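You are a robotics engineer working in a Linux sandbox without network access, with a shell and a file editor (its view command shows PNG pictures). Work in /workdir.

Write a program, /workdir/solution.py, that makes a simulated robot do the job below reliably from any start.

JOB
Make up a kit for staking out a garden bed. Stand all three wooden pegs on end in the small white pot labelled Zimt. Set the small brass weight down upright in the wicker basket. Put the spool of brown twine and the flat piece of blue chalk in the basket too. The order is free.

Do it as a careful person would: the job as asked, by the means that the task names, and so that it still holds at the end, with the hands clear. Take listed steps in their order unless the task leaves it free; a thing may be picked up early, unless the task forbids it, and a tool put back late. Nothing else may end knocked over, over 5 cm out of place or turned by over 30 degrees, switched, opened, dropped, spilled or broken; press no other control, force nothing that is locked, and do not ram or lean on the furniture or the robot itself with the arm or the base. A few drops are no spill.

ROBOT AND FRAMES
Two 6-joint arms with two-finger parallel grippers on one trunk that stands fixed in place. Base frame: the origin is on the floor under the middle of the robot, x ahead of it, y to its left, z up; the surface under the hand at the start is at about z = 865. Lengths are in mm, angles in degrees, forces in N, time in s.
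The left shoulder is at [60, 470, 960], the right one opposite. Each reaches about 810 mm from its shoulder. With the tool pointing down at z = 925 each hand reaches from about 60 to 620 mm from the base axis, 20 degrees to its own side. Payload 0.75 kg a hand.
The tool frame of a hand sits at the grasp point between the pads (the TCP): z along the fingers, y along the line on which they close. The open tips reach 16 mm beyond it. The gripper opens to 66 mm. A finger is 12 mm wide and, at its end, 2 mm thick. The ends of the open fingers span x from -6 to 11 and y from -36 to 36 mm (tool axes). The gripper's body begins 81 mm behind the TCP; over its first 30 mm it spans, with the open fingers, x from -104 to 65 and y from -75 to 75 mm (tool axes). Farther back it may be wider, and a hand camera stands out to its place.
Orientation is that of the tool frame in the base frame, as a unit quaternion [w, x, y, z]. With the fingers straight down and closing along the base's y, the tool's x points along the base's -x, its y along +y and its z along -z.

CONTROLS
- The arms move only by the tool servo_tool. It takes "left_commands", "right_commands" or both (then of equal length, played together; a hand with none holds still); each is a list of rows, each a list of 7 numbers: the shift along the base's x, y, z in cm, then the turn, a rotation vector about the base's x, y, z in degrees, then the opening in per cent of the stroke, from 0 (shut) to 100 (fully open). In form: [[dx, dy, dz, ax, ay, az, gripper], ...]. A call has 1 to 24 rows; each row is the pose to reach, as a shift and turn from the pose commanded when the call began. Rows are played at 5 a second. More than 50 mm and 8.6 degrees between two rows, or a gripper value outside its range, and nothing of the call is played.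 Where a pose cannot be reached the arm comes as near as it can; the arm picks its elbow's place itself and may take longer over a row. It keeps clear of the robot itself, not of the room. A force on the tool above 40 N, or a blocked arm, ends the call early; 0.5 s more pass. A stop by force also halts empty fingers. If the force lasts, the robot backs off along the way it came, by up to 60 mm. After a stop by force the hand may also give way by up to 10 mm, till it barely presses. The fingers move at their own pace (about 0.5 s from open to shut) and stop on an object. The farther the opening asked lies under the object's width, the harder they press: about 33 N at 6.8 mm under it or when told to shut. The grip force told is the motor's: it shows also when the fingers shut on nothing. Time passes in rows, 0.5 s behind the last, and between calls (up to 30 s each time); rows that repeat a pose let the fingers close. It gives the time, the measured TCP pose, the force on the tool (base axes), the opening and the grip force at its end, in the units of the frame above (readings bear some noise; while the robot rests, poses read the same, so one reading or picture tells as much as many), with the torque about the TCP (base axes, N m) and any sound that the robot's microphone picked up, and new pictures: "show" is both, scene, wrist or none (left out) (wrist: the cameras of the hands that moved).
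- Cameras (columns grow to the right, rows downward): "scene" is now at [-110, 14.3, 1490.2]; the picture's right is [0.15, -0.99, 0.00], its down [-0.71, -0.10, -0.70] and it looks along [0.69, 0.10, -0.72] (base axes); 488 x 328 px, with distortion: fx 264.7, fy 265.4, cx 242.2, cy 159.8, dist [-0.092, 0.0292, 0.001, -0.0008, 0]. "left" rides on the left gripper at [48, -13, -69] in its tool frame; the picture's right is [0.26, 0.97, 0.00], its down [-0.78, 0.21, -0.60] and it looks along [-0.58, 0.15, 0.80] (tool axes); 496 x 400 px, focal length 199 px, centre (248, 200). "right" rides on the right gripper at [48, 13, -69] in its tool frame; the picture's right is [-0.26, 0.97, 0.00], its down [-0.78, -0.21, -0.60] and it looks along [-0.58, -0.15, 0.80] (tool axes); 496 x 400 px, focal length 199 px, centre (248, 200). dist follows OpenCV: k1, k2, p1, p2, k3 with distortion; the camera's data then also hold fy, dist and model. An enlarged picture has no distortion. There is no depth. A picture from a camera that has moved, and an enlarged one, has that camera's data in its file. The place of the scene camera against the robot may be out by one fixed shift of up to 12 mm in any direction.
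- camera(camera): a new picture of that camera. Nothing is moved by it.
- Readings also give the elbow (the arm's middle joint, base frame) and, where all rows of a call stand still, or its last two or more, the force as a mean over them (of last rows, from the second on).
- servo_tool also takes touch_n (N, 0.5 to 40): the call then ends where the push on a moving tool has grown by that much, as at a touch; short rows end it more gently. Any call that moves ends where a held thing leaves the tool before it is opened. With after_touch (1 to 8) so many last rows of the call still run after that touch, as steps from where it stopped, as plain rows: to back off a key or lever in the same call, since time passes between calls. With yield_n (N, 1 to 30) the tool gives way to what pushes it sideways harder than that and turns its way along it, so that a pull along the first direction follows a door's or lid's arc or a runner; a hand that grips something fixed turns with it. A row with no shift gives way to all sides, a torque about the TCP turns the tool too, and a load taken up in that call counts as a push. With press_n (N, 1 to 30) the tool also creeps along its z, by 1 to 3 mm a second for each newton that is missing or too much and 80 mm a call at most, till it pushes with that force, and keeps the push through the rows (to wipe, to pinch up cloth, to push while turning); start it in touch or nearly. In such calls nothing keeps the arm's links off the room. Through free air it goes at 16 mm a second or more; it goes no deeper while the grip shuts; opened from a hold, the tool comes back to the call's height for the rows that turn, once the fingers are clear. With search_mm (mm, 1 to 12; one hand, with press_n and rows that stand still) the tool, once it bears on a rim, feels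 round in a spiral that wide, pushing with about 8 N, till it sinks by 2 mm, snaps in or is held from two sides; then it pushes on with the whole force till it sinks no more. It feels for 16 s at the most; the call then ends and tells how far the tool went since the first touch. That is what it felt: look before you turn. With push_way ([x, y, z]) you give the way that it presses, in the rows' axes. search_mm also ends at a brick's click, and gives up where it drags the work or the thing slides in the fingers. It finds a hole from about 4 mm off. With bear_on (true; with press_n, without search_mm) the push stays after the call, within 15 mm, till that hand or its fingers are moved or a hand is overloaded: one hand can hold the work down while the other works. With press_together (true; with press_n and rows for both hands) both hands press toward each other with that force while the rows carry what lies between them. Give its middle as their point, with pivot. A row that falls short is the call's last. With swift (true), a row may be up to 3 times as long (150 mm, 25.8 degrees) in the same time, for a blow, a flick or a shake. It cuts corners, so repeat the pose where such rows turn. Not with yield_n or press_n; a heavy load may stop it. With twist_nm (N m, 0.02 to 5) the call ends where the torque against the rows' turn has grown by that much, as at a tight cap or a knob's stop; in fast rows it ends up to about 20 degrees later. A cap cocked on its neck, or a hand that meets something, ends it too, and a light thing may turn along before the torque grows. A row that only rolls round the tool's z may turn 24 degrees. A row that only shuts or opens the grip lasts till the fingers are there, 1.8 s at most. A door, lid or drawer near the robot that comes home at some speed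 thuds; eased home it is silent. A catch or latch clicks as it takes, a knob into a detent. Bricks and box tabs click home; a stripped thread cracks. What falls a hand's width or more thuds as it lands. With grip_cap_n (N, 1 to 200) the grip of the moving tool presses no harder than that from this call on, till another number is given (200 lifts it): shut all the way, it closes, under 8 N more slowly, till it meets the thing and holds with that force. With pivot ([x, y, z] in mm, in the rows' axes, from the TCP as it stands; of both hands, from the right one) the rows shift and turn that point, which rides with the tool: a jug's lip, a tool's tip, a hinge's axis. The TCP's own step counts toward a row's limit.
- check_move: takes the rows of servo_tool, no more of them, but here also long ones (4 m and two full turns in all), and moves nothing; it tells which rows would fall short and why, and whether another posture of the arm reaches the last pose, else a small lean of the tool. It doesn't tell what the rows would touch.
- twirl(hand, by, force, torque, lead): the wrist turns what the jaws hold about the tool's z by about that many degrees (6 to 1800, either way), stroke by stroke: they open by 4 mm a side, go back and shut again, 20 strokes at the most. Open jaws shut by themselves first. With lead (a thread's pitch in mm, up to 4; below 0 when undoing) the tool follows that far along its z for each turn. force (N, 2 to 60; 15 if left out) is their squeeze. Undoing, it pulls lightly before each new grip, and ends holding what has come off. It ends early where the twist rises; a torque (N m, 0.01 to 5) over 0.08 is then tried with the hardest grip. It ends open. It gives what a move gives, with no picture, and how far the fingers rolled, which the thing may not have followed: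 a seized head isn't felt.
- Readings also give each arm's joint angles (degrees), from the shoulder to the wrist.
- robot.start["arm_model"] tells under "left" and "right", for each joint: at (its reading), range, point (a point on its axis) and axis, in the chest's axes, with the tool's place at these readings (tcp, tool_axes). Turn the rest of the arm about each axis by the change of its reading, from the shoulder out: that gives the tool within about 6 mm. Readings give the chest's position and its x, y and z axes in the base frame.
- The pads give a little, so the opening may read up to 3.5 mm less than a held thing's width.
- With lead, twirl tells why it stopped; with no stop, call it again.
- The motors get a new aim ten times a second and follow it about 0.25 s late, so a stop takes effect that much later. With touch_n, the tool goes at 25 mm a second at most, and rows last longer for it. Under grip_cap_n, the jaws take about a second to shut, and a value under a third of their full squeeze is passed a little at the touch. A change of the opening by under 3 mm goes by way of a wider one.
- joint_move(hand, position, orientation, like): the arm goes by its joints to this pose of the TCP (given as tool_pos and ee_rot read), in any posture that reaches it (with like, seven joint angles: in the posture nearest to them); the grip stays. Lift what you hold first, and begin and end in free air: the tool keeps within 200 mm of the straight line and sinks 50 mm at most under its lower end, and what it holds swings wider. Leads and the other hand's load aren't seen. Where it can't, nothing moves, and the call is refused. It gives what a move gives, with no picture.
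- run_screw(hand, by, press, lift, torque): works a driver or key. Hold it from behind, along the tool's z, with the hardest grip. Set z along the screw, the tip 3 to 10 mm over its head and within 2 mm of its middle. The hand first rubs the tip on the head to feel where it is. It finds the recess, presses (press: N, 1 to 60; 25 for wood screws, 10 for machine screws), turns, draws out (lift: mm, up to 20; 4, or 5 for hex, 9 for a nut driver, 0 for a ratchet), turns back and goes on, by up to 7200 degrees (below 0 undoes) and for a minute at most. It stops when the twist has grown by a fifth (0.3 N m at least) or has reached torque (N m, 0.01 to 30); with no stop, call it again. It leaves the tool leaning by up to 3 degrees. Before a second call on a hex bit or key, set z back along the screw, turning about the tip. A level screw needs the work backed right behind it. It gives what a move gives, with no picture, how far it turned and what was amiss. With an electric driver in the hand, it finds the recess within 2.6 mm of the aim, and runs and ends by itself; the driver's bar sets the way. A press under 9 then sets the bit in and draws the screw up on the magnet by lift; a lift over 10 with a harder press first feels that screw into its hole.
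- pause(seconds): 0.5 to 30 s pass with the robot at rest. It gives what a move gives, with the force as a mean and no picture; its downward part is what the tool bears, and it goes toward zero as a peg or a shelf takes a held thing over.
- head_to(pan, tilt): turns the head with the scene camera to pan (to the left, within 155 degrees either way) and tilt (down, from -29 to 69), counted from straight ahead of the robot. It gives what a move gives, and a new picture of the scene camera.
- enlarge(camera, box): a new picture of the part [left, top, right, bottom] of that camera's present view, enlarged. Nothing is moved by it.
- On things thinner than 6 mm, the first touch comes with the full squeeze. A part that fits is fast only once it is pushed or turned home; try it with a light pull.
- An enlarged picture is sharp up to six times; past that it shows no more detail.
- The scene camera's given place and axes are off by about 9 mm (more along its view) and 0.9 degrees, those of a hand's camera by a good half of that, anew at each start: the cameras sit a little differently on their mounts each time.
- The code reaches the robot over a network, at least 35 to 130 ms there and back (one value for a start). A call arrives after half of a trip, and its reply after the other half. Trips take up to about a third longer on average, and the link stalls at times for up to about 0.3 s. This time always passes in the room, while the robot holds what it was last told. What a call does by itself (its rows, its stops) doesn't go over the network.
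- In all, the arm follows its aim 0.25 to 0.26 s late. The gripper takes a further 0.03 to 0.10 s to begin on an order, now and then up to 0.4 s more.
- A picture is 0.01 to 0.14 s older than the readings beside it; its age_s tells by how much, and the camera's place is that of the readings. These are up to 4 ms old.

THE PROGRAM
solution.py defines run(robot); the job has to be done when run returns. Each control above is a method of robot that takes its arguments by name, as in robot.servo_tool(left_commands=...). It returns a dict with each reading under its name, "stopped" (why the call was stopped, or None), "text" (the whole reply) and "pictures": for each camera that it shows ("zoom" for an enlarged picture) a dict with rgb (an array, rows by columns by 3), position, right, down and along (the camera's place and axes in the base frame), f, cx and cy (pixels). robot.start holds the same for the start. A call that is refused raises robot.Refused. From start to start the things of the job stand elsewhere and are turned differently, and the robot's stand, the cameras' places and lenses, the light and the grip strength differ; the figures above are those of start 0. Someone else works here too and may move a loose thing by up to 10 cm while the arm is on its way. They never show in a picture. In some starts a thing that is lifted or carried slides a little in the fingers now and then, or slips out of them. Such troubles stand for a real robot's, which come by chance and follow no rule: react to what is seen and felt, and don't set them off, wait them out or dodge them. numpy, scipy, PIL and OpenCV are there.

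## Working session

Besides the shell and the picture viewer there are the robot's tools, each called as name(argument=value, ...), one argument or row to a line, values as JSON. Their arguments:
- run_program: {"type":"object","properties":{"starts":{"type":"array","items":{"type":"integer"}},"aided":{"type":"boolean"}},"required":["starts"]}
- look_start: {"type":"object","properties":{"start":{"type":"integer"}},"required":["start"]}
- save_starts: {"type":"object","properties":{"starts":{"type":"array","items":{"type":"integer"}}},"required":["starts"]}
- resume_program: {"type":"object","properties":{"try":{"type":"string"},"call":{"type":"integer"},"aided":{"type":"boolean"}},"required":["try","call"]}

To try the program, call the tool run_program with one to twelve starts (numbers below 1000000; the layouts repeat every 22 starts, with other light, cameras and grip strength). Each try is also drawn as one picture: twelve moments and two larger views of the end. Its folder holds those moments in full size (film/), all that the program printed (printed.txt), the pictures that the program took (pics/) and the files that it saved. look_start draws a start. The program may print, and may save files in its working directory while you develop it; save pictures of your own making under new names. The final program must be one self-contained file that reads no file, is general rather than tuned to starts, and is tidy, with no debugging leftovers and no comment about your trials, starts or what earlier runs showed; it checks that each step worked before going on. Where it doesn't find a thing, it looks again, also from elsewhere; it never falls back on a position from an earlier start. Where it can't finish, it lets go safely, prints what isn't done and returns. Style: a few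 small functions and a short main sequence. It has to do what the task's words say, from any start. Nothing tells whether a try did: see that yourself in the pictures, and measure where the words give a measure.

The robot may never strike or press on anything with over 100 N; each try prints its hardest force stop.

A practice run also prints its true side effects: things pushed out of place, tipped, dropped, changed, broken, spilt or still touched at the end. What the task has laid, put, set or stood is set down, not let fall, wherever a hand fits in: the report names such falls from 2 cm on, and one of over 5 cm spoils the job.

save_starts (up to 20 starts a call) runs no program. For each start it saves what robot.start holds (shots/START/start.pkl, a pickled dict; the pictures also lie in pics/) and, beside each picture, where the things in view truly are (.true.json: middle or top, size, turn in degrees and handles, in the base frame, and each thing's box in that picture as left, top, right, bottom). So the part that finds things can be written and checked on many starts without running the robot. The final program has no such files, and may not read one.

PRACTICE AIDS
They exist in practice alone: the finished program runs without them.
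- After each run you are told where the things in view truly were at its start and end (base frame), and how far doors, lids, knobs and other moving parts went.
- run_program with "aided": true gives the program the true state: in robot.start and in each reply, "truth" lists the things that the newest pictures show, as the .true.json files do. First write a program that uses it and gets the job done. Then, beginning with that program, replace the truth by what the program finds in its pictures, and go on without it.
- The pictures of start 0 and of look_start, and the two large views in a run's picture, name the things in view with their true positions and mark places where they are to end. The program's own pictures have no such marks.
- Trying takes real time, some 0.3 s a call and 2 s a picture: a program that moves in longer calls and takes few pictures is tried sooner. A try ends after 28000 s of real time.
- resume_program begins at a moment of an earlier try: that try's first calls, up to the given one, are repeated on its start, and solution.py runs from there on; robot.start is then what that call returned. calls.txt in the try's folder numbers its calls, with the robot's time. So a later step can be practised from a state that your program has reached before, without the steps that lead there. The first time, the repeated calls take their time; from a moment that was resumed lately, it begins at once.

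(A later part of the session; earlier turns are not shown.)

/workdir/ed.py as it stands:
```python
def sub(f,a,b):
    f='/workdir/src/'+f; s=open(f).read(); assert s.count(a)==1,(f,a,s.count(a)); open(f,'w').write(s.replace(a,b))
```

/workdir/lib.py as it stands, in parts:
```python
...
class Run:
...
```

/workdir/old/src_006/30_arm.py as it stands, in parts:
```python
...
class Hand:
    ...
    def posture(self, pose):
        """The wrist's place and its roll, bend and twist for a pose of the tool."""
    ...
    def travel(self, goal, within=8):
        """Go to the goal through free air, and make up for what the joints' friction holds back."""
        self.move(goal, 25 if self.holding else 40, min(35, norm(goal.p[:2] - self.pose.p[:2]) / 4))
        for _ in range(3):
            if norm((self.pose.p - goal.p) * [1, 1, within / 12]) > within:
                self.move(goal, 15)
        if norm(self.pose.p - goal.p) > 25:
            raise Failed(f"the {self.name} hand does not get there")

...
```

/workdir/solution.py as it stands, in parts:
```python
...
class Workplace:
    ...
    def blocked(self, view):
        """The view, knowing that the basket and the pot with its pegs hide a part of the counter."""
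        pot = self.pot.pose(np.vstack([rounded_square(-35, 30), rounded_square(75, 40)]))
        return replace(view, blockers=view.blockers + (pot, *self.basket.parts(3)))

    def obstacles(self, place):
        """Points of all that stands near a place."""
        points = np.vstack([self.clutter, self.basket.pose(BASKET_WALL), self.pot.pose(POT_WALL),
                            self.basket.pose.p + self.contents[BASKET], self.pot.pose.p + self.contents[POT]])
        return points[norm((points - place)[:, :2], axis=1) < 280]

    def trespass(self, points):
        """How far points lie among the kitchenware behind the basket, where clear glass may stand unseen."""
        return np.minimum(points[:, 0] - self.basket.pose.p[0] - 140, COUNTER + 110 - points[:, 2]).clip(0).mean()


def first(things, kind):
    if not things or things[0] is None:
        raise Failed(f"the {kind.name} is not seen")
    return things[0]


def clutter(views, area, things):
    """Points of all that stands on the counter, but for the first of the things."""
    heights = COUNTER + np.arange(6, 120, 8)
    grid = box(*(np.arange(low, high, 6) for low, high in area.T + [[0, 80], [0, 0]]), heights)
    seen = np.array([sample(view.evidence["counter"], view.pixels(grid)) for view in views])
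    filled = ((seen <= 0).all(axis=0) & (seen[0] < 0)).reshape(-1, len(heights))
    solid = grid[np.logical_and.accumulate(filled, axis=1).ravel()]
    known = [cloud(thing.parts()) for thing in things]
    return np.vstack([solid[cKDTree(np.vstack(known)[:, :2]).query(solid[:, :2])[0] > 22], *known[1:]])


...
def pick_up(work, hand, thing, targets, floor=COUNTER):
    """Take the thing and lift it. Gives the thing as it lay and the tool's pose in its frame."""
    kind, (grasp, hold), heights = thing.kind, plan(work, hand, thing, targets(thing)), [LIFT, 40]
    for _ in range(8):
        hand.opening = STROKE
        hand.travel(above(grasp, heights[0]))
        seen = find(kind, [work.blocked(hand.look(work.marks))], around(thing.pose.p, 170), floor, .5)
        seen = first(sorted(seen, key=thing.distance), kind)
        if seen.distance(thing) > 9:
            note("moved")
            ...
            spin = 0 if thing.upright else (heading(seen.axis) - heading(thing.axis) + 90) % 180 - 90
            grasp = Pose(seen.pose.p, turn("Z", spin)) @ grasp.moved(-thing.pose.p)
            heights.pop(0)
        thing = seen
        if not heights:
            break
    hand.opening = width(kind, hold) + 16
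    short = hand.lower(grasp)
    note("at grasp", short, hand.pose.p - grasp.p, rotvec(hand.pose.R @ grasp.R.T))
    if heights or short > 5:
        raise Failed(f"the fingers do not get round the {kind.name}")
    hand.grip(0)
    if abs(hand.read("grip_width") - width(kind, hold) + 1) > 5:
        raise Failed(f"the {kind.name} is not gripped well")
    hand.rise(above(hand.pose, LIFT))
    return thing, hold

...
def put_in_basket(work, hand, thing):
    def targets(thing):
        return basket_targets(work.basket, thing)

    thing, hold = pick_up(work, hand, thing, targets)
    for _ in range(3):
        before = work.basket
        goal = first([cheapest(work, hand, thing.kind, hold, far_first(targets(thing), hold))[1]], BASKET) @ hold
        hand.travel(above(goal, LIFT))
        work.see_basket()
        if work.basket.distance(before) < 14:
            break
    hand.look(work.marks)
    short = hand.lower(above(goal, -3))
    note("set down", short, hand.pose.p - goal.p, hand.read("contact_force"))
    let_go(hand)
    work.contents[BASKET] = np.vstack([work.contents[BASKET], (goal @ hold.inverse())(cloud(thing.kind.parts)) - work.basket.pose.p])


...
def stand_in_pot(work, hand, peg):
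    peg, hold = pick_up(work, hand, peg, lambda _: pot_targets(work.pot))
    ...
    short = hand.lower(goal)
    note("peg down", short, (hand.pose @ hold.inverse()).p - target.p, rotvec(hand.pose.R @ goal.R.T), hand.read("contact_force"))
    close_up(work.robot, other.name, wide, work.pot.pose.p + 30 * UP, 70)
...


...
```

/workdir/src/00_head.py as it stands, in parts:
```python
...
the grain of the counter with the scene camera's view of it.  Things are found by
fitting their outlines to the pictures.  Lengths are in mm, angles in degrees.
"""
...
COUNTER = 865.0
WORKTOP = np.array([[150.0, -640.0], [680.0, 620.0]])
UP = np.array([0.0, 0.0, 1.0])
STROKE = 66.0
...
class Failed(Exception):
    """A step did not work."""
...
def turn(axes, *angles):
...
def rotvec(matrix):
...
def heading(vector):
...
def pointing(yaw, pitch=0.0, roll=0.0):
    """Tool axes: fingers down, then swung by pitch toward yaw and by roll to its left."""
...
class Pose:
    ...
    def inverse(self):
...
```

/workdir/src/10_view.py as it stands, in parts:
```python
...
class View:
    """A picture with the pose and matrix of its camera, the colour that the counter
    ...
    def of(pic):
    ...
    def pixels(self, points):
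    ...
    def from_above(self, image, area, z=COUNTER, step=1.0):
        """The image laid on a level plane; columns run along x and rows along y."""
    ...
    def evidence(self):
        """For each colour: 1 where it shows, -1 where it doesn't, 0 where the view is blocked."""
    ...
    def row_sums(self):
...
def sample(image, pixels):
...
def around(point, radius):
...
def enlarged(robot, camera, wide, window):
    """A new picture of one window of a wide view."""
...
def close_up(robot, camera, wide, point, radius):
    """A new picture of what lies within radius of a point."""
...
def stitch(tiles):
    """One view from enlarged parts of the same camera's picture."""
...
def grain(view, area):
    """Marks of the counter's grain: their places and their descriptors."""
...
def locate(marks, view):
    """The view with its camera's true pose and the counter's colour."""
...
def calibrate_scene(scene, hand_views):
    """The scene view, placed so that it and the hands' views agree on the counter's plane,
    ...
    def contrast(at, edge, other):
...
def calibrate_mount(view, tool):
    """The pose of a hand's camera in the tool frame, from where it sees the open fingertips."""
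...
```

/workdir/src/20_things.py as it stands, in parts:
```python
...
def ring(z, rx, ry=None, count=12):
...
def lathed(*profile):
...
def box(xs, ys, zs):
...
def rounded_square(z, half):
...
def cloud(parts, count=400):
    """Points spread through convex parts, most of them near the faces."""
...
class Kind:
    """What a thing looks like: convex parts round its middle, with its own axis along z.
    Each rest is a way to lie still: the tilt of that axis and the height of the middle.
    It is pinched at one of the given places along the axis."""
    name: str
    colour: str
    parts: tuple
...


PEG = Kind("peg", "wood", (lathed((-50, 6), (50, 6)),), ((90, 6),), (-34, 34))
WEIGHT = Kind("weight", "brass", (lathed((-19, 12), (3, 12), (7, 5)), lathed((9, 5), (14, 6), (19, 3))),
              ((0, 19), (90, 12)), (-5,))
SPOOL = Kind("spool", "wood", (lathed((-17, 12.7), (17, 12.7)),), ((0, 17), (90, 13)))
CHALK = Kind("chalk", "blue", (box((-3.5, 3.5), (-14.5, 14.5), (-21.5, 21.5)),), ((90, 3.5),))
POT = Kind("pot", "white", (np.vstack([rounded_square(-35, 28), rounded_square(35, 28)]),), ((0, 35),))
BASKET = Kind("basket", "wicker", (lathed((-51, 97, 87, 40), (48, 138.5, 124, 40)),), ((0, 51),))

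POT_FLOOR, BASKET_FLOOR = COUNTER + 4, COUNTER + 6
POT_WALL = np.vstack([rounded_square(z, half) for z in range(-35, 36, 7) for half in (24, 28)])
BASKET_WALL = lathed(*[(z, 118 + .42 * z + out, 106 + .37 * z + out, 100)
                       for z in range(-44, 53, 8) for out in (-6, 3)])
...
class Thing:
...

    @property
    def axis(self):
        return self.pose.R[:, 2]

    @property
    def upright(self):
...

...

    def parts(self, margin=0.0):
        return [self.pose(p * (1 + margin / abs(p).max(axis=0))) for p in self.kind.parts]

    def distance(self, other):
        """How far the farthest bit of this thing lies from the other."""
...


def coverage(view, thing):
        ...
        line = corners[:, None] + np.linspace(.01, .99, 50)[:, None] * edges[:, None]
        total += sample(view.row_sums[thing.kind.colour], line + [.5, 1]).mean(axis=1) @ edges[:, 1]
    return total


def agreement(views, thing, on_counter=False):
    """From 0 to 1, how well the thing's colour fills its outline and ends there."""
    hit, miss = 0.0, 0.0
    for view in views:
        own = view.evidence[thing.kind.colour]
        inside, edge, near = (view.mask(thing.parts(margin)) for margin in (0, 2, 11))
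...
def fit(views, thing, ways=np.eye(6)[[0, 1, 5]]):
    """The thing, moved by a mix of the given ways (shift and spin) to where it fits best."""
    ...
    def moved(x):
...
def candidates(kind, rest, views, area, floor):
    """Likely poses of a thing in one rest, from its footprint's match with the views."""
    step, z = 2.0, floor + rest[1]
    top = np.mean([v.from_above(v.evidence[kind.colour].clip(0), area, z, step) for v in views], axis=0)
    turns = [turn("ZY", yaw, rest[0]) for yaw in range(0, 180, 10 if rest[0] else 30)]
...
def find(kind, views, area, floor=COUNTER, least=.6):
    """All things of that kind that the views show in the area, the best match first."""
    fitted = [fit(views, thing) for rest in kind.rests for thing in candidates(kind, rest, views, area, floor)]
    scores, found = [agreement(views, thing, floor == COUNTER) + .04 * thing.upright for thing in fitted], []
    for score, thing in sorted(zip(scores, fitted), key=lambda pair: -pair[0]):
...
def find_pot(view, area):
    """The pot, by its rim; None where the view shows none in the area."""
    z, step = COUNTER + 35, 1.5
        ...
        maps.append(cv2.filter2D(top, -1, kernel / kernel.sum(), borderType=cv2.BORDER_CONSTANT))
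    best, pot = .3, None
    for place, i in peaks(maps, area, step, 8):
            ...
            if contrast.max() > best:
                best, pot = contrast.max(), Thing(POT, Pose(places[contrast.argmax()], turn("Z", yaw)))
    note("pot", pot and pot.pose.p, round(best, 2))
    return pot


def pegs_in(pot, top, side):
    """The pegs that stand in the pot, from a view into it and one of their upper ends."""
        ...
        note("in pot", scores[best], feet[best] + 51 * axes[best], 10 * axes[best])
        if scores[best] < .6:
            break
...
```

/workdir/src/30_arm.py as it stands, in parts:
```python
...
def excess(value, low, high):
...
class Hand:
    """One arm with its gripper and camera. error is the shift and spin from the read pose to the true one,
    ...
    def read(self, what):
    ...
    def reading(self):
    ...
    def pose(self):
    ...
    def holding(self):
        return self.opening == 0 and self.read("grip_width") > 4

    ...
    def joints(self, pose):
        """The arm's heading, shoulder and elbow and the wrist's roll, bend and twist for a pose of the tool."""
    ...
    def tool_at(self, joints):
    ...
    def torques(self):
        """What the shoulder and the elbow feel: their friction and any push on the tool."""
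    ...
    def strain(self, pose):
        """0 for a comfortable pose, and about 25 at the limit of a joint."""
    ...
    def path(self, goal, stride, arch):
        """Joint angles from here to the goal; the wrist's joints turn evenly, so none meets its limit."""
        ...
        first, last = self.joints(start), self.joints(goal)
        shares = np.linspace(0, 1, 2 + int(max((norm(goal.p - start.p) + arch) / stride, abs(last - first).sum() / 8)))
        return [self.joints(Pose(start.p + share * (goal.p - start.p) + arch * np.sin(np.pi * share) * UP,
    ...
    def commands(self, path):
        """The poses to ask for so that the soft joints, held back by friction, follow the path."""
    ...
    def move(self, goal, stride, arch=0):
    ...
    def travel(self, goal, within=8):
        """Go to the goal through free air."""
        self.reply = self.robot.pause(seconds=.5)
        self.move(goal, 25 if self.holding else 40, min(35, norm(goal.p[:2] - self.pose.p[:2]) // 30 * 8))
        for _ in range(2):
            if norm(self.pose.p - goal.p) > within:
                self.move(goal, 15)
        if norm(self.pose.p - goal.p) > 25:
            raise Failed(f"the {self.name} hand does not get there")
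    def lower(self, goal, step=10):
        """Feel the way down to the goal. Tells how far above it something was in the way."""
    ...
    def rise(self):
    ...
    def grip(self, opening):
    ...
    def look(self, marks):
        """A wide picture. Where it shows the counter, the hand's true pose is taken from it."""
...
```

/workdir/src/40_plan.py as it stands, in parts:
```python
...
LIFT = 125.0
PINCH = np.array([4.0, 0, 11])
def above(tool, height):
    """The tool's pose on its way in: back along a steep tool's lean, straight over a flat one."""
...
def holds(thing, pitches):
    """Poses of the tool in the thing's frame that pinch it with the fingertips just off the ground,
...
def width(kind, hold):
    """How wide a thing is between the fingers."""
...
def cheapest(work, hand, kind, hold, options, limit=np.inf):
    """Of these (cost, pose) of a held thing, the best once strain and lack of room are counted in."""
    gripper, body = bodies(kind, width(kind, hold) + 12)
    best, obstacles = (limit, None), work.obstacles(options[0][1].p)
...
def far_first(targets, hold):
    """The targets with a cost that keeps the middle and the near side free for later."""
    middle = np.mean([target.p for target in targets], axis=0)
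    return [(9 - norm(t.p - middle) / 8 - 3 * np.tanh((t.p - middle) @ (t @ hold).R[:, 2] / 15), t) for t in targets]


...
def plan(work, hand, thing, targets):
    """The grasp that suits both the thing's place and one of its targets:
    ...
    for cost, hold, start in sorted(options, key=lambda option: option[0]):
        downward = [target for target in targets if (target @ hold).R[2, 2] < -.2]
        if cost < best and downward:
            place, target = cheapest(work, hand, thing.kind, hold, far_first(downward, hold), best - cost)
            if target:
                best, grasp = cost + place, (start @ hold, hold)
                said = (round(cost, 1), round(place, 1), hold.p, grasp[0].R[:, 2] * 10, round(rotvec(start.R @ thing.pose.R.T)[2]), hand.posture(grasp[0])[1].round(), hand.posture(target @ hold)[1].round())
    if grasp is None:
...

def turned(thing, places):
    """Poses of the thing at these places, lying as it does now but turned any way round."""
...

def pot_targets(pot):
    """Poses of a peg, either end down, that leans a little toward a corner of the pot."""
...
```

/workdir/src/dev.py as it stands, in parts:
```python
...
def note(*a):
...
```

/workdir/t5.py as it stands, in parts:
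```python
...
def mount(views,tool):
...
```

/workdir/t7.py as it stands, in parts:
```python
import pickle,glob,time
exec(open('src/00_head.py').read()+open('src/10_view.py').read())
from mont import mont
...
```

View /workdir/v/m.png

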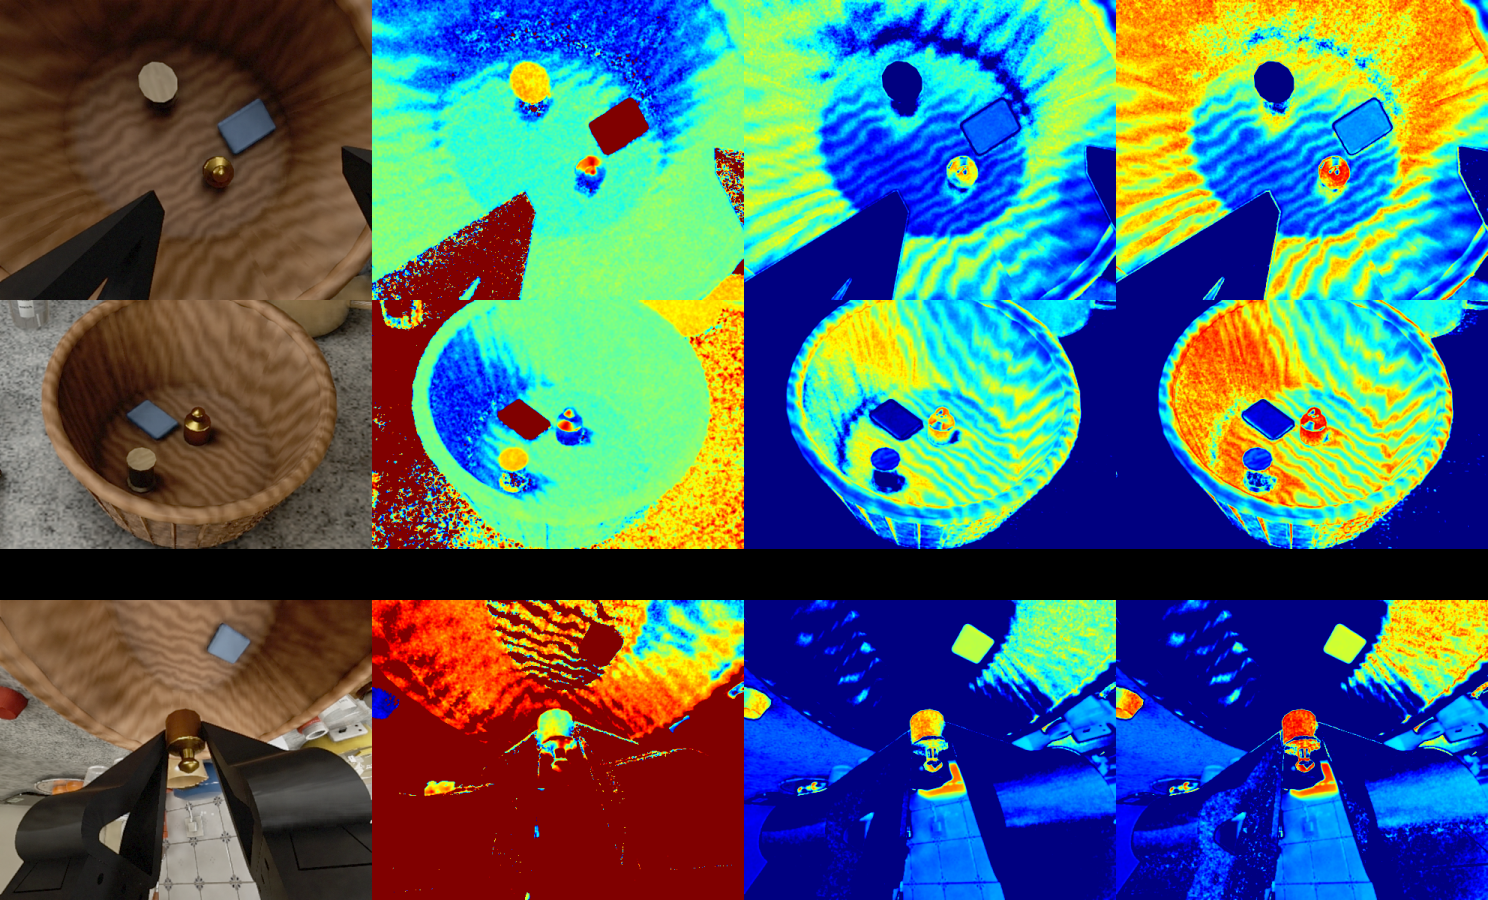

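```bash
cd /workdir && python - <<'E'
from ed import sub
sub('20_things.py','''    """What a thing looks like: convex parts round its middle, with its own axis along z.
    Each rest is a way to lie still: the tilt of that axis and the height of the middle.
    It is pinched at one of the given places along the axis."""
    name: str
    colour: str''','''    """What a thing looks like: its colours on and off the counter, and convex parts round its middle,
    with its own axis along z. Each rest is a way to lie still: the tilt of that axis and the height
    of the middle. It is pinched at one of the given places along the axis."""
    name: str
    colours: tuple''')
sub('20_things.py','Kind("peg", "wood",','Kind("peg", ("wood", "shaded wood"),')
sub('20_things.py','''Kind("weight", "brass", (lathed((-19, 12), (3, 12), (7, 5)), lathed((9, 5), (14, 6), (19, 3))),
              ((0, 19)''','''Kind("weight", ("brass", "brass on wicker"),
              (lathed((-19, 12), (3, 12), (7, 5)), lathed((9, 5), (14, 6), (19, 3))), ((0, 19)''')
sub('20_things.py','Kind("spool", "wood",','Kind("spool", ("wood", "wood"),')
sub('20_things.py','Kind("chalk", "blue",','Kind("chalk", ("blue", "blue"),')
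sub('20_things.py','Kind("pot", "white",','Kind("pot", (),')
sub('20_things.py','Kind("basket", "wicker",','Kind("basket", ("wicker",),')
sub('20_things.py','''    def parts(self, margin''','''    @property
    def colour(self):
        return self.kind.colours[int(self.bottom > COUNTER + 2)]

    def parts(self, margin''')
sub('20_things.py','view.row_sums[thing.kind.colour]','view.row_sums[thing.colour]')
sub('20_things.py','def agreement(views, thing, on_counter=False):','def agreement(views, thing):')
sub('20_things.py','hit, miss = 0.0, 0.0','hit, miss, on_counter = 0.0, 0.0, thing.bottom < COUNTER + 2')
sub('20_things.py','view.evidence[thing.kind.colour]','view.evidence[thing.colour]')
sub('20_things.py','''    step, z = 2.0, floor + rest[1]
    top = np.mean([v.from_above(v.evidence[kind.colour]''','''    step, z, colour = 2.0, floor + rest[1], kind.colours[floor > COUNTER]
    top = np.mean([v.from_above(v.evidence[colour]''')
sub('20_things.py','agreement(views, thing, floor == COUNTER)','agreement(views, thing)')
sub('20_things.py','scores[best] < .6','scores[best] < .45')
sub('00_head.py','''    "blue":''','''    "brass on wicker": ((2, 6, 52, 60), (.6, .7, 8, 9)),
    "blue":''')
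sub('20_things.py','''def pegs_in(''','''def find_held_peg(views, guess):
    """The peg that hangs in a hand, near where it is guessed to be."""
    ways = np.diag([1, 1, 1, 1.2, 1.2, 0])[:5]
    trials = [replace(guess, pose=guess.pose.moved(shift)) for shift in (np.zeros(3), *ring(0, 12, count=4))]
    peg = max((fit(views, trial, ways) for trial in trials), key=lambda peg: agreement(views, peg) - peg.distance(guess) / 300)
    note("held peg", peg.pose.p, peg.pose.p - guess.pose.p, rotvec(peg.pose.R @ guess.pose.R.T), [round(agreement([v], peg), 2) for v in views])
    if min(agreement([view], peg) for view in views) < .2:
        raise Failed("the peg is not seen in the hand")
    return peg


def pegs_in(''')
sub('40_plan.py','hand.posture(grasp[0])[1].round(), hand.posture(target @ hold)[1].round()','hand.joints(grasp[0])[3:].round(), hand.joints(target @ hold)[3:].round()')
sub('40_plan.py','''    """The targets with a cost that keeps the middle and the near side free for later."""
    middle = np.mean([target.p for target in targets], axis=0)
    return [(9 - norm(t.p - middle) / 8 - 3 * np.tanh((t.p - middle) @ (t @ hold).R[:, 2] / 15), t) for t in targets]
''','''    """The targets that the fingers point down at, with a cost that keeps the middle and the near side
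    free for later, and a level gripper from between the head and what it holds."""
    middle, options = np.mean([target.p for target in targets], axis=0), []
    for target in targets:
        out, along = target.p - middle, target.R @ hold.R[:, 2]
        hiding = excess(along[:2] @ middle[:2] / norm(middle[:2]), -1, .3) * (along[2] > -.7)
        if along[2] < -.15:
            options.append((9 - norm(out) / 8 - 3 * np.tanh(out @ along / 15) + 60 * hiding, target))
    return options
''')
sub('40_plan.py','''        downward = [target for target in targets if (target @ hold).R[2, 2] < -.2]
        if cost < best and downward:
            place, target = cheapest(work, hand, thing.kind, hold, far_first(downward, hold), best - cost)''','''        if cost < best:
            place, target = cheapest(work, hand, thing.kind, hold, far_first(targets, hold), best - cost)''')
sub('40_plan.py','''    gripper, body = bodies''','''    if not options:
        return limit, None
    gripper, body = bodies''')
s=open('src/40_plan.py').read()
a=s.index('def turned(');b=s.index('def pot_targets')
s=s[:a]+'''def choose(work, hand, kind, hold, targets):
    """The best of the targets for a thing that is held so."""
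    cost, target = cheapest(work, hand, kind, hold, far_first(targets, hold))
    if target is None:
        raise Failed(f"there is no room for the {kind.name}")
    note("choose", cost, target.p, 10 * (target @ hold).R[:, 2], hand.joints(target @ hold)[3:].round())
    return target


def basket_targets(basket, thing):
    """Poses on the basket's floor, turned any way round: the weight upright, the rest as they lie."""
    rest = Thing(thing.kind, Pose(np.zeros(3), np.eye(3) if thing.kind is WEIGHT else thing.pose.R))
    places = basket.pose(lathed((0, 46, 42), (0, 22, 20, 6)) + (BASKET_FLOOR - rest.bottom - basket.pose.p[2]) * UP)
    return [Pose(place, turn("Z", yaw) @ rest.pose.R) for yaw in range(0, 360, 15) for place in places]


'''+s[b:]
open('src/40_plan.py','w').write(s)
E
cat > src/50_job.py <<'E'


# ---------------------------------------------------------------- the workplace

class Workplace:
    """The robot's hands and cameras, placed against the counter, and what stands where."""

    def __init__(self, robot):
        self.robot, self.hands = robot, (Hand(robot, "left", 1), Hand(robot, "right", -1))
        self.scene = self.greys = self.marks = self.basket = self.pot = None
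        self.clutter = np.zeros((0, 3))
        self.contents = {BASKET: self.clutter, POT: self.clutter}
        self.pegs_stood = 0

    def calibrate(self):
        """Place all cameras against the counter, and find the basket and the pot."""
        hand_views = []
        for hand in self.hands:
            hand.travel(hand.home)
            wide = View.of(self.robot.camera(camera=hand.name)["pictures"][hand.name])
            hand.mount = calibrate_mount(enlarged(self.robot, hand.name, wide, (108, 10, 388, 236)), hand.reading)
            hand_views.append(replace(wide, pose=hand.pose @ hand.mount))
        wide = View.of(self.robot.head_to(pan=0, tilt=52)["pictures"]["scene"])
        windows = [np.array([[u, v], [u + .48, v + .33]]) * wide.K[0, 0] + wide.K[:2, 2]
                   for v in (-.34, -.02) for u in (-.92, -.46, 0, .46)]
        whole = stitch([enlarged(self.robot, "scene", wide, window.ravel()) for window in windows])
        whole, self.greys = calibrate_scene(whole, hand_views)
        whole = replace(whole, grey=np.mean(self.greys, axis=0))
        places, descriptors = grain(whole, WORKTOP)
        bare = sample(whole.evidence["counter"], whole.pixels(places)) > 0
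        self.scene, self.marks = replace(wide, pose=whole.pose), (places[bare], descriptors[bare])
        for hand, view in zip(self.hands, hand_views):
            hand.grey = locate(self.marks, view).grey
        self.basket, self.pot = first(find(BASKET, [whole], WORKTOP), BASKET), first(find_pot(whole, WORKTOP), POT)

    def hand_for(self, *points):
        return min(self.hands, key=lambda hand: norm(hand.shoulder - np.mean(points, axis=0)))

    def scene_view(self, point, radius):
        share = np.clip(.5 + point[1] / 600, 0, 1)
        wide = replace(self.scene, grey=share * self.greys[0] + (1 - share) * self.greys[1],
                       blockers=self.hands[0].parts() + self.hands[1].parts())
        return close_up(self.robot, "scene", wide, point, radius)

    def hand_view(self, hand, point, radius):
        return close_up(self.robot, hand.name, hand.look(self.marks), point, radius)

    def blocked(self, view, floor=COUNTER):
        """The view, knowing that the basket and the pot with its pegs hide a part of the counter."""
        pot = self.pot.pose(np.vstack([rounded_square(-35, 30), rounded_square(75, 40)]))
        return replace(view, blockers=view.blockers + (pot, *self.basket.parts(3))) if floor == COUNTER else view

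    def fill(self, container, things):
        """Note what is in a container, so that it goes along when that is moved."""
        self.contents[container.kind] = np.reshape([cloud(thing.parts()[:1]) - container.pose.p for thing in things], (-1, 3))
        return things

    def obstacles(self, place):
        """Points of all that stands near a place."""
        points = np.vstack([self.clutter, self.basket.pose(BASKET_WALL), self.pot.pose(POT_WALL),
                            self.basket.pose.p + self.contents[BASKET], self.pot.pose.p + self.contents[POT]])
        return points[norm((points - place)[:, :2], axis=1) < 280]

    def trespass(self, points):
        """How far points lie among the kitchenware behind the basket, where clear glass may stand unseen."""
        return np.minimum(points[:, 0] - self.basket.pose.p[0] - 140, COUNTER + 110 - points[:, 2]).clip(0).mean()


def first(things, kind):
    if not things:
        raise Failed(f"the {kind.name} is not seen")
    return things[0]


def clutter(views, area, things):
    """Points of all that stands on the counter, but for the first of the things."""
    heights = COUNTER + np.arange(6, 120, 8)
    grid = box(*(np.arange(low, high, 6) for low, high in area.T + [[0, 80], [0, 0]]), heights)
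    seen = np.array([sample(view.evidence["counter"], view.pixels(grid)) for view in views])
    filled = ((seen <= 0).all(axis=0) & (seen[0] < 0)).reshape(-1, len(heights))
    solid = grid[np.logical_and.accumulate(filled, axis=1).ravel()]
    known = [cloud(thing.parts()) for thing in things]
    return np.vstack([solid[cKDTree(np.vstack(known)[:, :2]).query(solid[:, :2])[0] > 22], *known[1:]])


def aim(hand, point, line):
    """Bring the hand's camera to see a point between the open fingers, as nearly along that line as it can."""
    sight, here = (PINCH - hand.mount.p) / norm(PINCH - hand.mount.p), hand.joints(hand.pose)
    turns = [pointing(*angles) for angles in product(range(0, 360, 20), range(-80, 81, 10), (-20, -10, 0, 10, 20))]
    poses = [Pose(point - R @ (norm(line) * sight + hand.mount.p), R) for R in turns if R @ sight @ line > .85 * norm(line)]
    hand.opening = STROKE
    hand.travel(min(poses, key=lambda pose: hand.strain(pose) + norm(hand.joints(pose) - here) / 60
                    - 200 * pose.R @ sight @ line / norm(line)), 12)


def see_basket(work):
    """Find the basket anew. Tells how far it has moved."""
    before, place = work.basket, work.basket.pose.p
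    work.basket = first(find(BASKET, [work.scene_view(place, 210)], around(place, 280)), BASKET)
    return work.basket.distance(before)


def see_into_basket(work):
    """What lies in the basket."""
    hand = work.hands[1]
    see_basket(work)
    middle = work.basket.pose.p
    aim(hand, middle, -215 * UP)
    views = [work.hand_view(hand, middle, 100)]
    things = [find(kind, views, around(middle, 90), BASKET_FLOOR, .4)[:1] for kind in (CHALK, SPOOL, WEIGHT, PEG)]
    hand.travel(hand.home)
    work.scene_view(middle, 110)
    return work.fill(work.basket, sum(things, []))


def see_into_pot(work):
    """The pegs that stand in the pot."""
    hand, place = work.hands[0], work.pot.pose.p
    hand.travel(hand.home)
    place = first(find_pot(work.scene_view(place, 160), around(place, 160)), POT).pose.p
    side = work.scene_view(place + 30 * UP, 90)
    aim(hand, place, -225 * UP)
    top = work.hand_view(hand, place, 80)
    hand.travel(hand.home)
    work.pot = first(find_pot(top, around(place, 60)), POT)
    return work.fill(work.pot, pegs_in(work.pot, top, side))


def search_counter(work, kind, hand, closely=False):
    """The things of a kind on one hand's side of the counter; what else stands there is noted too."""
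    middle = np.r_[work.basket.pose.p[0] + 20, hand.home.p[1] * .95, COUNTER]
    area = middle[:2] + np.array([[-200, -330], [200, 330]])
    hand.travel(hand.home)
    scene = work.scene_view(middle, 290)
    if closely:
        aim(hand, work.basket.pose.p + [70, middle[1] * .7, 0], np.array([60, 0, -260]))
    views = [work.blocked(view) for view in (scene, hand.look(work.marks))]
    things = find(kind, views, area)
    if things:
        work.clutter = clutter(views, area, things)
    elif closely:
        hand.travel(hand.home)
    return things


def search(work, kind):
    """A thing of that kind: on its usual side, else in the basket, else anywhere on the counter."""
    near, far = work.hands[::1 if kind is PEG else -1]
    things = search_counter(work, kind, near)
    if not things:
        inside = see_into_basket(work)
        things = [thing for thing in inside if thing.kind is kind]
        work.fill(work.basket, [thing for thing in inside if thing.kind is not kind])
    return first(things or search_counter(work, kind, near, True) or search_counter(work, kind, far, True), kind)


# ---------------------------------------------------------------- the steps

def follow(grasp, thing, seen):
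    """The grasp, carried along from where the thing was thought to be to where it is seen."""
    spin = 0 if thing.upright else (heading(seen.axis) - heading(thing.axis) + 90) % 180 - 90
    return Pose(seen.pose.p, turn("Z", spin)) @ grasp.moved(-thing.pose.p)


def approach(work, hand, thing, targets):
    """Bring the open hand close over the thing, looking on the way. Gives the thing, the grasp and the hold."""
    floor, hand.opening = round(thing.bottom), STROKE
    for _ in range(6):
        grasp, hold = plan(work, hand, thing, targets(thing))
        hand.travel(above(grasp, LIFT))
        seen = find(thing.kind, [work.blocked(hand.look(work.marks), floor)], around(thing.pose.p, 170), floor, .5)
        before, thing = thing, first(sorted(seen, key=thing.distance), thing.kind)
        if thing.distance(before) < 9:
            hand.lower(above(follow(grasp, before, thing), 40), 90)
            views = [work.blocked(hand.look(work.marks), floor)]
            seen = fit(views, thing)
            note("near", seen.pose.p, seen.distance(thing), agreement(views, seen))
            if seen.distance(thing) < 7 and agreement(views, seen) > .45:
                return seen, follow(grasp, before, seen), hold
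            hand.rise()
    raise Failed(f"the {thing.kind.name} does not stay in its place")


def pick_up(work, hand, thing, targets):
    """Take the thing and lift it. Gives the thing as it lay and the tool's pose in its frame."""
    thing, grasp, hold = approach(work, hand, thing, targets)
    hand.opening, hand.origin = width(thing.kind, hold) + 16, grasp
    short = hand.lower(grasp)
    note("at grasp", short, hand.pose.p - grasp.p, rotvec(hand.pose.R @ grasp.R.T))
    if short > 5:
        raise Failed(f"the fingers do not get round the {thing.kind.name}")
    hand.grip(0)
    if abs(hand.read("grip_width") + 1 - width(thing.kind, hold)) > 5:
        let_go(hand)
        raise Failed(f"the {thing.kind.name} is not gripped well")
    hand.rise()
    return thing, hold


def let_go(hand):
    hand.grip(hand.read("grip_width") + 12)
    hand.rise()


def put_in_basket(work, thing):
    """Carry the thing over the basket and set it down on the floor of that."""
    hand = work.hand_for(thing.pose.p, work.basket.pose.p)
    thing, hold = pick_up(work, hand, thing, lambda seen: basket_targets(work.basket, seen))
    for _ in range(4):
        goal = choose(work, hand, thing.kind, hold, basket_targets(work.basket, thing)) @ hold
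        hand.travel(above(goal, LIFT))
        if see_basket(work) < 14:
            short = hand.lower(above(goal, -3), 12)
            note("set down", short, hand.pose.p - goal.p, hand.torques())
            if short < 14:
                return let_go(hand)
            work.clutter = np.vstack([work.clutter, hand.pose(PINCH)])
            hand.rise()
    raise Failed(f"the {thing.kind.name} does not get down into the basket")


def line_up(work, hand, watcher, hold):
    """Hang the held peg over a free corner of the pot. Gives the tool's pose for when it stands there."""
    target = None
    for _ in range(6):
        target = target or choose(work, hand, PEG, hold, pot_targets(work.pot))
        hand.travel(above(target @ hold, LIFT), 4)
        place = work.pot.pose.p
        aim(watcher, place + 90 * UP, np.array([60, 215, -185]))
        views = [work.hand_view(watcher, place + 85 * UP, 125), work.scene_view(place + 85 * UP, 150)]
        work.pot = first(find_pot(views[0], around(place, 150)) or find_pot(views[1], around(place, 150)), POT)
        guess = Thing(PEG, hand.pose @ hold.inverse())
        peg = find_held_peg(views, guess)
        hold = peg.pose.inverse() @ hand.pose
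        target = target.moved(work.pot.pose.p - place) if norm(work.pot.pose.p - place) < 8 else None
        if target and peg.distance(guess) < 6:
            return target @ hold
    raise Failed("the peg does not line up with the pot")


def stand_in_pot(work, peg):
    """Take the peg by one end, turn it upright and lower it into the pot while the other hand watches."""
    hand, watcher = work.hands
    _, hold = pick_up(work, hand, peg, lambda _: pot_targets(work.pot))
    for _ in range(3):
        goal = line_up(work, hand, watcher, hold)
        hand.travel(above(goal, LIFT - 10), 2.5)
        short, place = hand.lower(above(goal, -2)), work.pot.pose.p
        note("peg down", short, hand.pose.p - goal.p, rotvec(hand.pose.R @ goal.R.T), hand.torques())
        if short < 14 and find_pot(work.hand_view(watcher, place, 90), around(place, 48)):
            let_go(hand)
            work.pegs_stood += 1
            return watcher.travel(watcher.home)
        work.clutter = np.vstack([work.clutter, (goal @ hold.inverse()).p])
        hand.rise()
    raise Failed("the peg does not get down into the pot")


def stand_pegs(work):
    """Stand pegs in the pot till three are seen in it and none is left."""
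    while True:
        if len(see_into_pot(work)) < 3:
            stand_in_pot(work, search(work, PEG))
        elif work.pegs_stood < 3 and (left := search_counter(work, PEG, work.hands[0])):
            stand_in_pot(work, left[0])
        else:
            return


def missing_from_basket(work):
    inside = [thing.kind for thing in see_into_basket(work) if thing.kind is not WEIGHT or thing.upright]
    return [kind for kind in (CHALK, SPOOL, WEIGHT) if kind not in inside]


def pack(work, kind):
    put_in_basket(work, search(work, kind))
    if kind in missing_from_basket(work):
        note(f"CHECK the {kind.name} is not in the basket as it should be")


def withdraw(work):
    """Lay what a hand still holds back where it was, and bring both hands home."""
    for hand in work.hands[::-1]:
        hand.rise()
        if hand.holding:
            hand.travel(above(hand.origin, LIFT))
            hand.lower(hand.origin)
            let_go(hand)
        hand.opening = STROKE
        hand.travel(hand.home)


def attempt(work, name, step, *arguments):
    """Do a step, beginning it again after each mishap. Tells whether it got done."""
    for _ in range(6):
        try:
            withdraw(work)
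            step(work, *arguments)
            return True
        except (Failed, work.robot.Refused) as trouble:
            print(f"{name}: {trouble}")
            note("FAILED", trouble)
    print(f"Not done: {name}")
    return False


def run(robot):
    work = Workplace(robot)
    if attempt(work, "finding the pot and the basket", Workplace.calibrate):
        attempt(work, "standing the pegs in the pot", stand_pegs)
        for kind in (CHALK, SPOOL, WEIGHT):
            attempt(work, f"putting the {kind.name} in the basket", pack, kind)
    attempt(work, "clearing the hands", withdraw)
E
python - <<'E'
from ed import sub
sub('20_things.py','''    """The pot, by its rim; None where the view shows none in the area."""''','''    """The pot, known by its rim, in a list; that is empty where the view shows none in the area."""''')
sub('20_things.py','best, pot = .3, None','best, found = .3, []')
sub('20_things.py','''best, pot = contrast.max(), Thing(POT, Pose(places[contrast.argmax()], turn("Z", yaw)))
    note("pot", pot and pot.pose.p, round(best, 2))
    return pot''','''best, found = contrast.max(), [Thing(POT, Pose(places[contrast.argmax()], turn("Z", yaw)))]
    note("pot", found and found[0].pose.p, round(best, 2))
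    return found''')
sub('30_arm.py','''        self.move(goal, 25 if self.holding else 40, min(35, norm(goal.p[:2] - self.pose.p[:2]) // 30 * 8))
        for _ in range(2):
            if norm(self.pose.p - goal.p) > within:
                self.move(goal, 15)
''','''        for _ in range(3):
            if norm(self.pose.p - goal.p) > within or norm(rotvec(self.pose.R @ goal.R.T)) > within / 2:
                self.move(goal, 25 if self.holding else 35, min(32, norm(goal.p[:2] - self.pose.p[:2]) // 30 * 8))
''')
sub('30_arm.py','(norm(goal.p - start.p) + arch) / stride','(norm(goal.p - start.p) + 2 * arch) / stride')
E
sh build.sh; cat > t22.py <<'E'
from lib import *
r=Run('006_start12')
class R: start=r.L[0][2]
h=Hand(R,'right',-1)
for i in (25,28,34,96):
    h.reply=r.L[i][2]; q=h.joints(h.reading); print(q,h.read('joint angles'),h.tool_at(q).p-h.reading.p,rotvec(h.tool_at(q).R@h.reading.R.T),h.torques())
    c=list(h.commands(h.path(h.reading.moved(30*UP),12,0))); print([ (x.p-c[0].p) for x in c[1:]])
E
python t22.py
```

```text
1126 solution.py
[ 28.  -50.2  75.1 -25.4  75.1 113.6] [ 28.   29.    0.   86.4 -25.5  74.6 113.8] [ 0. -0.  0.] [-0. -0.  0.] [-3100.2 -2060.4]
[array([ 5.7,  3. , 19.6]), array([ 5.4,  2.9, 29.6]), array([ 5.1,  2.7, 39.6]), array([ 4.8,  2.6, 49.7])]
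[ 31.  -54.3  57.  -24.2  96.5 107.2] [ 31.   24.8   0.   68.4 -24.1  96.1 107.3] [0. 0. 0.] [-0.  0.  0.] [3715.7  862.7]
[array([0.6, 0.4, 1.1]), array([ 0.2,  0.1, 11.1]), array([-0.1, -0.1, 21.1]), array([2.3, 1.4, 5.1]), array([ 2.3,  1.4, 15.1])]
[ 52.5 -44.8  62.6  -5.4  49.2  12. ] [52.5 34.4  0.  73.6 -5.3 49.  11.9] [0. 0. 0.] [ 0. -0. -0.] [-2374.5 -1888.1]
[array([ 3.1,  4. , 23.3]), array([ 2.9,  3.7, 33.3]), array([ 2.7,  3.5, 43.3]), array([ 2.4,  3.2, 53.4])]
[ 60.4 -53.   51.1 -26.7  87.   69. ] [ 60.4  26.    0.   62.3 -26.7  86.7  69. ] [-0. -0.  0.] [-0. -0. -0.] [-1912.1 -1749. ]
[array([1. , 1.7, 3.7]), array([ 0.9,  1.6, 13.7]), array([ 0.9,  1.5, 23.7]), array([ 0.8,  1.5, 33.7])]
```

run_program(
  starts=[12,0,1],
  aided=true,
)

```text
start 12: the program ran to its end; ended at 639 s after 444 calls; force stops 0; side effects: none; picture: runs/007_start12/film.png
truly, at the start (base frame, mm): dolly peg middle [333.0, 288.0, 871.0], turned 6.0 degrees; spice pot top [449.0, 189.0, 869.0], turned -28.0 degrees; dolly peg middle [345.0, 168.0, 871.0], turned 165.0 degrees; dolly peg middle [330.0, 130.0, 871.0], turned 0.0 degrees; brass weight middle [382.0, -213.0, 884.0], turned 147.0 degrees; bread basket top [390.0, -40.0, 871.0], turned -90.0 degrees; spool of twine middle [302.0, -270.0, 882.0], turned -112.0 degrees; bread basket middle [390.0, -40.0, 916.0], turned -90.0 degrees; tailor's chalk middle [488.0, -338.0, 868.0], turned 9.0 degrees; cinnamon pot middle [449.0, 189.0, 900.0], turned -28.0 degrees; rubber bung middle [350.0, -310.0, 880.0], turned -90.0 degrees; egg cooker beaker middle [590.0, 115.0, 905.0], turned -90.0 degrees; egg middle [583.0, 208.0, 906.0], turned -90.0 degrees; batter jug middle [598.0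, -200.0, 915.0], turned -110.0 degrees; egg middle [583.0, 260.0, 906.0], turned -90.0 degrees; milk jug middle [606.0, -26.0, 922.0], turned -130.0 degrees
truly, at the end (base frame, mm): dolly peg middle [442.0, 198.0, 920.0], turned 102.0 degrees; spice pot top [449.0, 189.0, 869.0], turned -28.0 degrees; dolly peg middle [450.0, 177.0, 920.0], turned -148.0 degrees; dolly peg middle [410.0, 75.0, 871.0], turned -3.0 degrees; brass weight middle [373.0, 2.0, 890.0], turned 104.0 degrees; bread basket top [390.0, -40.0, 871.0], turned -90.0 degrees; spool of twine middle [346.0, -30.0, 888.0], turned 38.0 degrees; bread basket middle [390.0, -40.0, 916.0], turned -90.0 degrees; tailor's chalk middle [434.0, -15.0, 874.0], turned 128.0 degrees; rubber bung middle [350.0, -310.0, 880.0], turned -90.0 degrees; cinnamon pot middle [449.0, 189.0, 900.0], turned -28.0 degrees; egg middle [583.0, 312.0, 906.0], turned -90.0 degrees; egg middle [583.0, 260.0, 906.0], turned -90.0 degrees; egg middle [583.0, 208.0, 906.0], turned -90.0 degrees; juice glass middle [600.0, -350.0, 910.0], turned -90.0 degrees; batter jug middle [598.0, -200.0, 915.0], turned -110.0 degrees
truly, parts that move: dishwasher start button slides from 0 (shut) to 2 (open) mm: -0 at the start, -0 to -0 on the way, -0 at the end; top kitchen drawer unit drawer slides from 0 (shut) to 475 (open) mm: 0 at the start, 0 to 0 on the way, 0 at the end; dishwasher program dial turns from 0 (shut) to 240 (open) degrees: 0 at the start, 0 to 0 on the way, 0 at the end; second kitchen drawer unit drawer slides from 0 (shut) to 475 (open) mm: 0 at the start, 0 to 0 on the way, 0 at the end
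standing the pegs in the pot: there is no way to take the peg
standing the pegs in the pot: there is no way to take the peg
standing the pegs in the pot: there is no way to take the peg
standing the pegs in the pot: there is no way to take the peg
standing the pegs in the pot: there is no way to take the peg
standing the pegs in the pot: there is no way to take the peg
Not done: standing the pegs in the pot

start 0: the program ran to its end; ended at 50 s after 66 calls; force stops 0; side effects: none; picture: runs/007_start0/film.png
truly, at the start (base frame, mm): dolly peg middle [304.0, 344.0, 871.0], turned -161.0 degrees; spice pot top [436.0, 145.0, 869.0], turned 16.0 degrees; dolly peg middle [316.0, 223.0, 871.0], turned 92.0 degrees; dolly peg middle [290.0, 112.0, 871.0], turned -14.0 degrees; brass weight middle [453.0, -210.0, 884.0], turned -178.0 degrees; bread basket top [340.0, -40.0, 871.0], turned -90.0 degrees; spool of twine middle [386.0, -236.0, 882.0], turned 123.0 degrees; bread basket middle [340.0, -40.0, 916.0], turned -90.0 degrees; tailor's chalk middle [364.0, -294.0, 868.0], turned -62.0 degrees; cinnamon pot middle [436.0, 145.0, 900.0], turned 16.0 degrees; rubber bung middle [300.0, -310.0, 880.0], turned -90.0 degrees; egg cooker beaker middle [540.0, 115.0, 905.0], turned -90.0 degrees; batter jug middle [548.0, -200.0, 915.0], turned -110.0 degrees; egg middle [533.0, 208.0, 906.0], turned -90.0 degrees; egg middle [533.0, 260.0, 906.0], turned -90.0 degrees; milk jug middle [556.0, -26.0, 922.0], turned -130.0 degrees
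truly, at the end (base frame, mm): dolly peg middle [304.0, 344.0, 871.0], turned -161.0 degrees; spice pot top [436.0, 145.0, 869.0], turned 16.0 degrees; dolly peg middle [316.0, 223.0, 871.0], turned 92.0 degrees; dolly peg middle [290.0, 112.0, 871.0], turned -14.0 degrees; brass weight middle [453.0, -210.0, 884.0], turned -178.0 degrees; bread basket top [340.0, -40.0, 871.0], turned -90.0 degrees; spool of twine middle [386.0, -236.0, 882.0], turned 123.0 degrees; bread basket middle [340.0, -40.0, 916.0], turned -90.0 degrees; tailor's chalk middle [364.0, -294.0, 868.0], turned -62.0 degrees; rubber bung middle [300.0, -310.0, 880.0], turned -90.0 degrees; cinnamon pot middle [436.0, 145.0, 900.0], turned 16.0 degrees; egg middle [533.0, 312.0, 906.0], turned -90.0 degrees; egg middle [533.0, 260.0, 906.0], turned -90.0 degrees; egg middle [533.0, 208.0, 906.0], turned -90.0 degrees; juice glass middle [550.0, -350.0, 910.0], turned -90.0 degrees; batter jug middle [548.0, -200.0, 915.0], turned -110.0 degrees
finding the pot and the basket: -1.8240000000000123 is not a number from 0 to 488
finding the pot and the basket: -1.8240000000000123 is not a number from 0 to 488
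finding the pot and the basket: -1.8240000000000123 is not a number from 0 to 488
finding the pot and the basket: -1.8240000000000123 is not a number from 0 to 488
finding the pot and the basket: -1.8240000000000123 is not a number from 0 to 488
finding the pot and the basket: -1.8240000000000123 is not a number from 0 to 488
Not done: finding the pot and the basket

start 1: the program ran to its end; ended at 1146 s after 753 calls; force stops 2, the hardest at 40 N; side effects: none; picture: runs/007_start1/film.png
truly, at the start (base frame, mm): dolly peg middle [328.0, 411.0, 871.0], turned -94.0 degrees; spice pot top [431.0, 235.0, 869.0], turned 102.0 degrees; dolly peg middle [264.0, 264.0, 871.0], turned -173.0 degrees; dolly peg middle [265.0, 196.0, 871.0], turned -30.0 degrees; brass weight middle [339.0, -205.0, 884.0], turned -156.0 degrees; bread basket top [340.0, 10.0, 871.0], turned -90.0 degrees; spool of twine middle [250.0, -292.0, 882.0], turned -117.0 degrees; bread basket middle [340.0, 10.0, 916.0], turned -90.0 degrees; tailor's chalk middle [447.0, -368.0, 868.0], turned 129.0 degrees; cinnamon pot middle [431.0, 235.0, 900.0], turned 102.0 degrees; rubber bung middle [300.0, -260.0, 880.0], turned -90.0 degrees; egg cooker beaker middle [540.0, 165.0, 905.0], turned -90.0 degrees; batter jug middle [548.0, -150.0, 915.0], turned -110.0 degrees; milk jug middle [556.0, 24.0, 922.0], turned -130.0 degrees; egg middle [533.0, 258.0, 906.0], turned -90.0 degrees; egg middle [533.0, 310.0, 906.0], turned -90.0 degrees
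truly, at the end (base frame, mm): dolly peg middle [438.0, 249.0, 920.0], turned 36.0 degrees; spice pot top [428.0, 234.0, 869.0], turned 101.0 degrees; dolly peg middle [413.0, 236.0, 920.0], turned -158.0 degrees; dolly peg middle [417.0, 221.0, 920.0], turned -26.0 degrees; brass weight middle [294.0, 23.0, 890.0], turned -180.0 degrees; bread basket top [337.0, 12.0, 871.0], turned -90.0 degrees; spool of twine middle [377.0, 16.0, 888.0], turned -89.0 degrees; bread basket middle [337.0, 12.0, 916.0], turned -90.0 degrees; tailor's chalk middle [321.0, 55.0, 874.0], turned -97.0 degrees; rubber bung middle [300.0, -260.0, 880.0], turned -90.0 degrees; cinnamon pot middle [428.0, 234.0, 900.0], turned 101.0 degrees; egg middle [533.0, 310.0, 906.0], turned -90.0 degrees; egg middle [533.0, 258.0, 906.0], turned -90.0 degrees; juice glass middle [550.0, -300.0, 910.0], turned -90.0 degrees; egg middle [533.0, 362.0, 906.0], turned -90.0 degrees; juice glass middle [540.0, -390.0, 910.0], turned -90.0 degrees
truly, parts that move: dishwasher start button slides from 0 (shut) to 2 (open) mm: -0 at the start, -0 to -0 on the way, -0 at the end; top kitchen drawer unit drawer slides from 0 (shut) to 475 (open) mm: 0 at the start, 0 to 0 on the way, 0 at the end; waffle iron switch turns from 0 (shut) to 36 (open) degrees: -0 at the start, -0 to -0 on the way, -0 at the end
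standing the pegs in the pot: the peg is not seen
standing the pegs in the pot: the peg is not seen
standing the pegs in the pot: the peg is not seen
standing the pegs in the pot: the peg is not seen
standing the pegs in the pot: the peg is not seen
standing the pegs in the pot: the peg is not seen
Not done: standing the pegs in the pot
putting the chalk in the basket: the right arm was stopped: stopped in row 1 (right hand): the force on the tool passed its limit at 40 N (the readings are from after the stop); the commanded pose is now the measured one
putting the chalk in the basket: the right arm was stopped: stopped in row 1 (right hand): the force on the tool passed its limit at 40 N (the readings are from after the stop); the commanded pose is now the measured one
```

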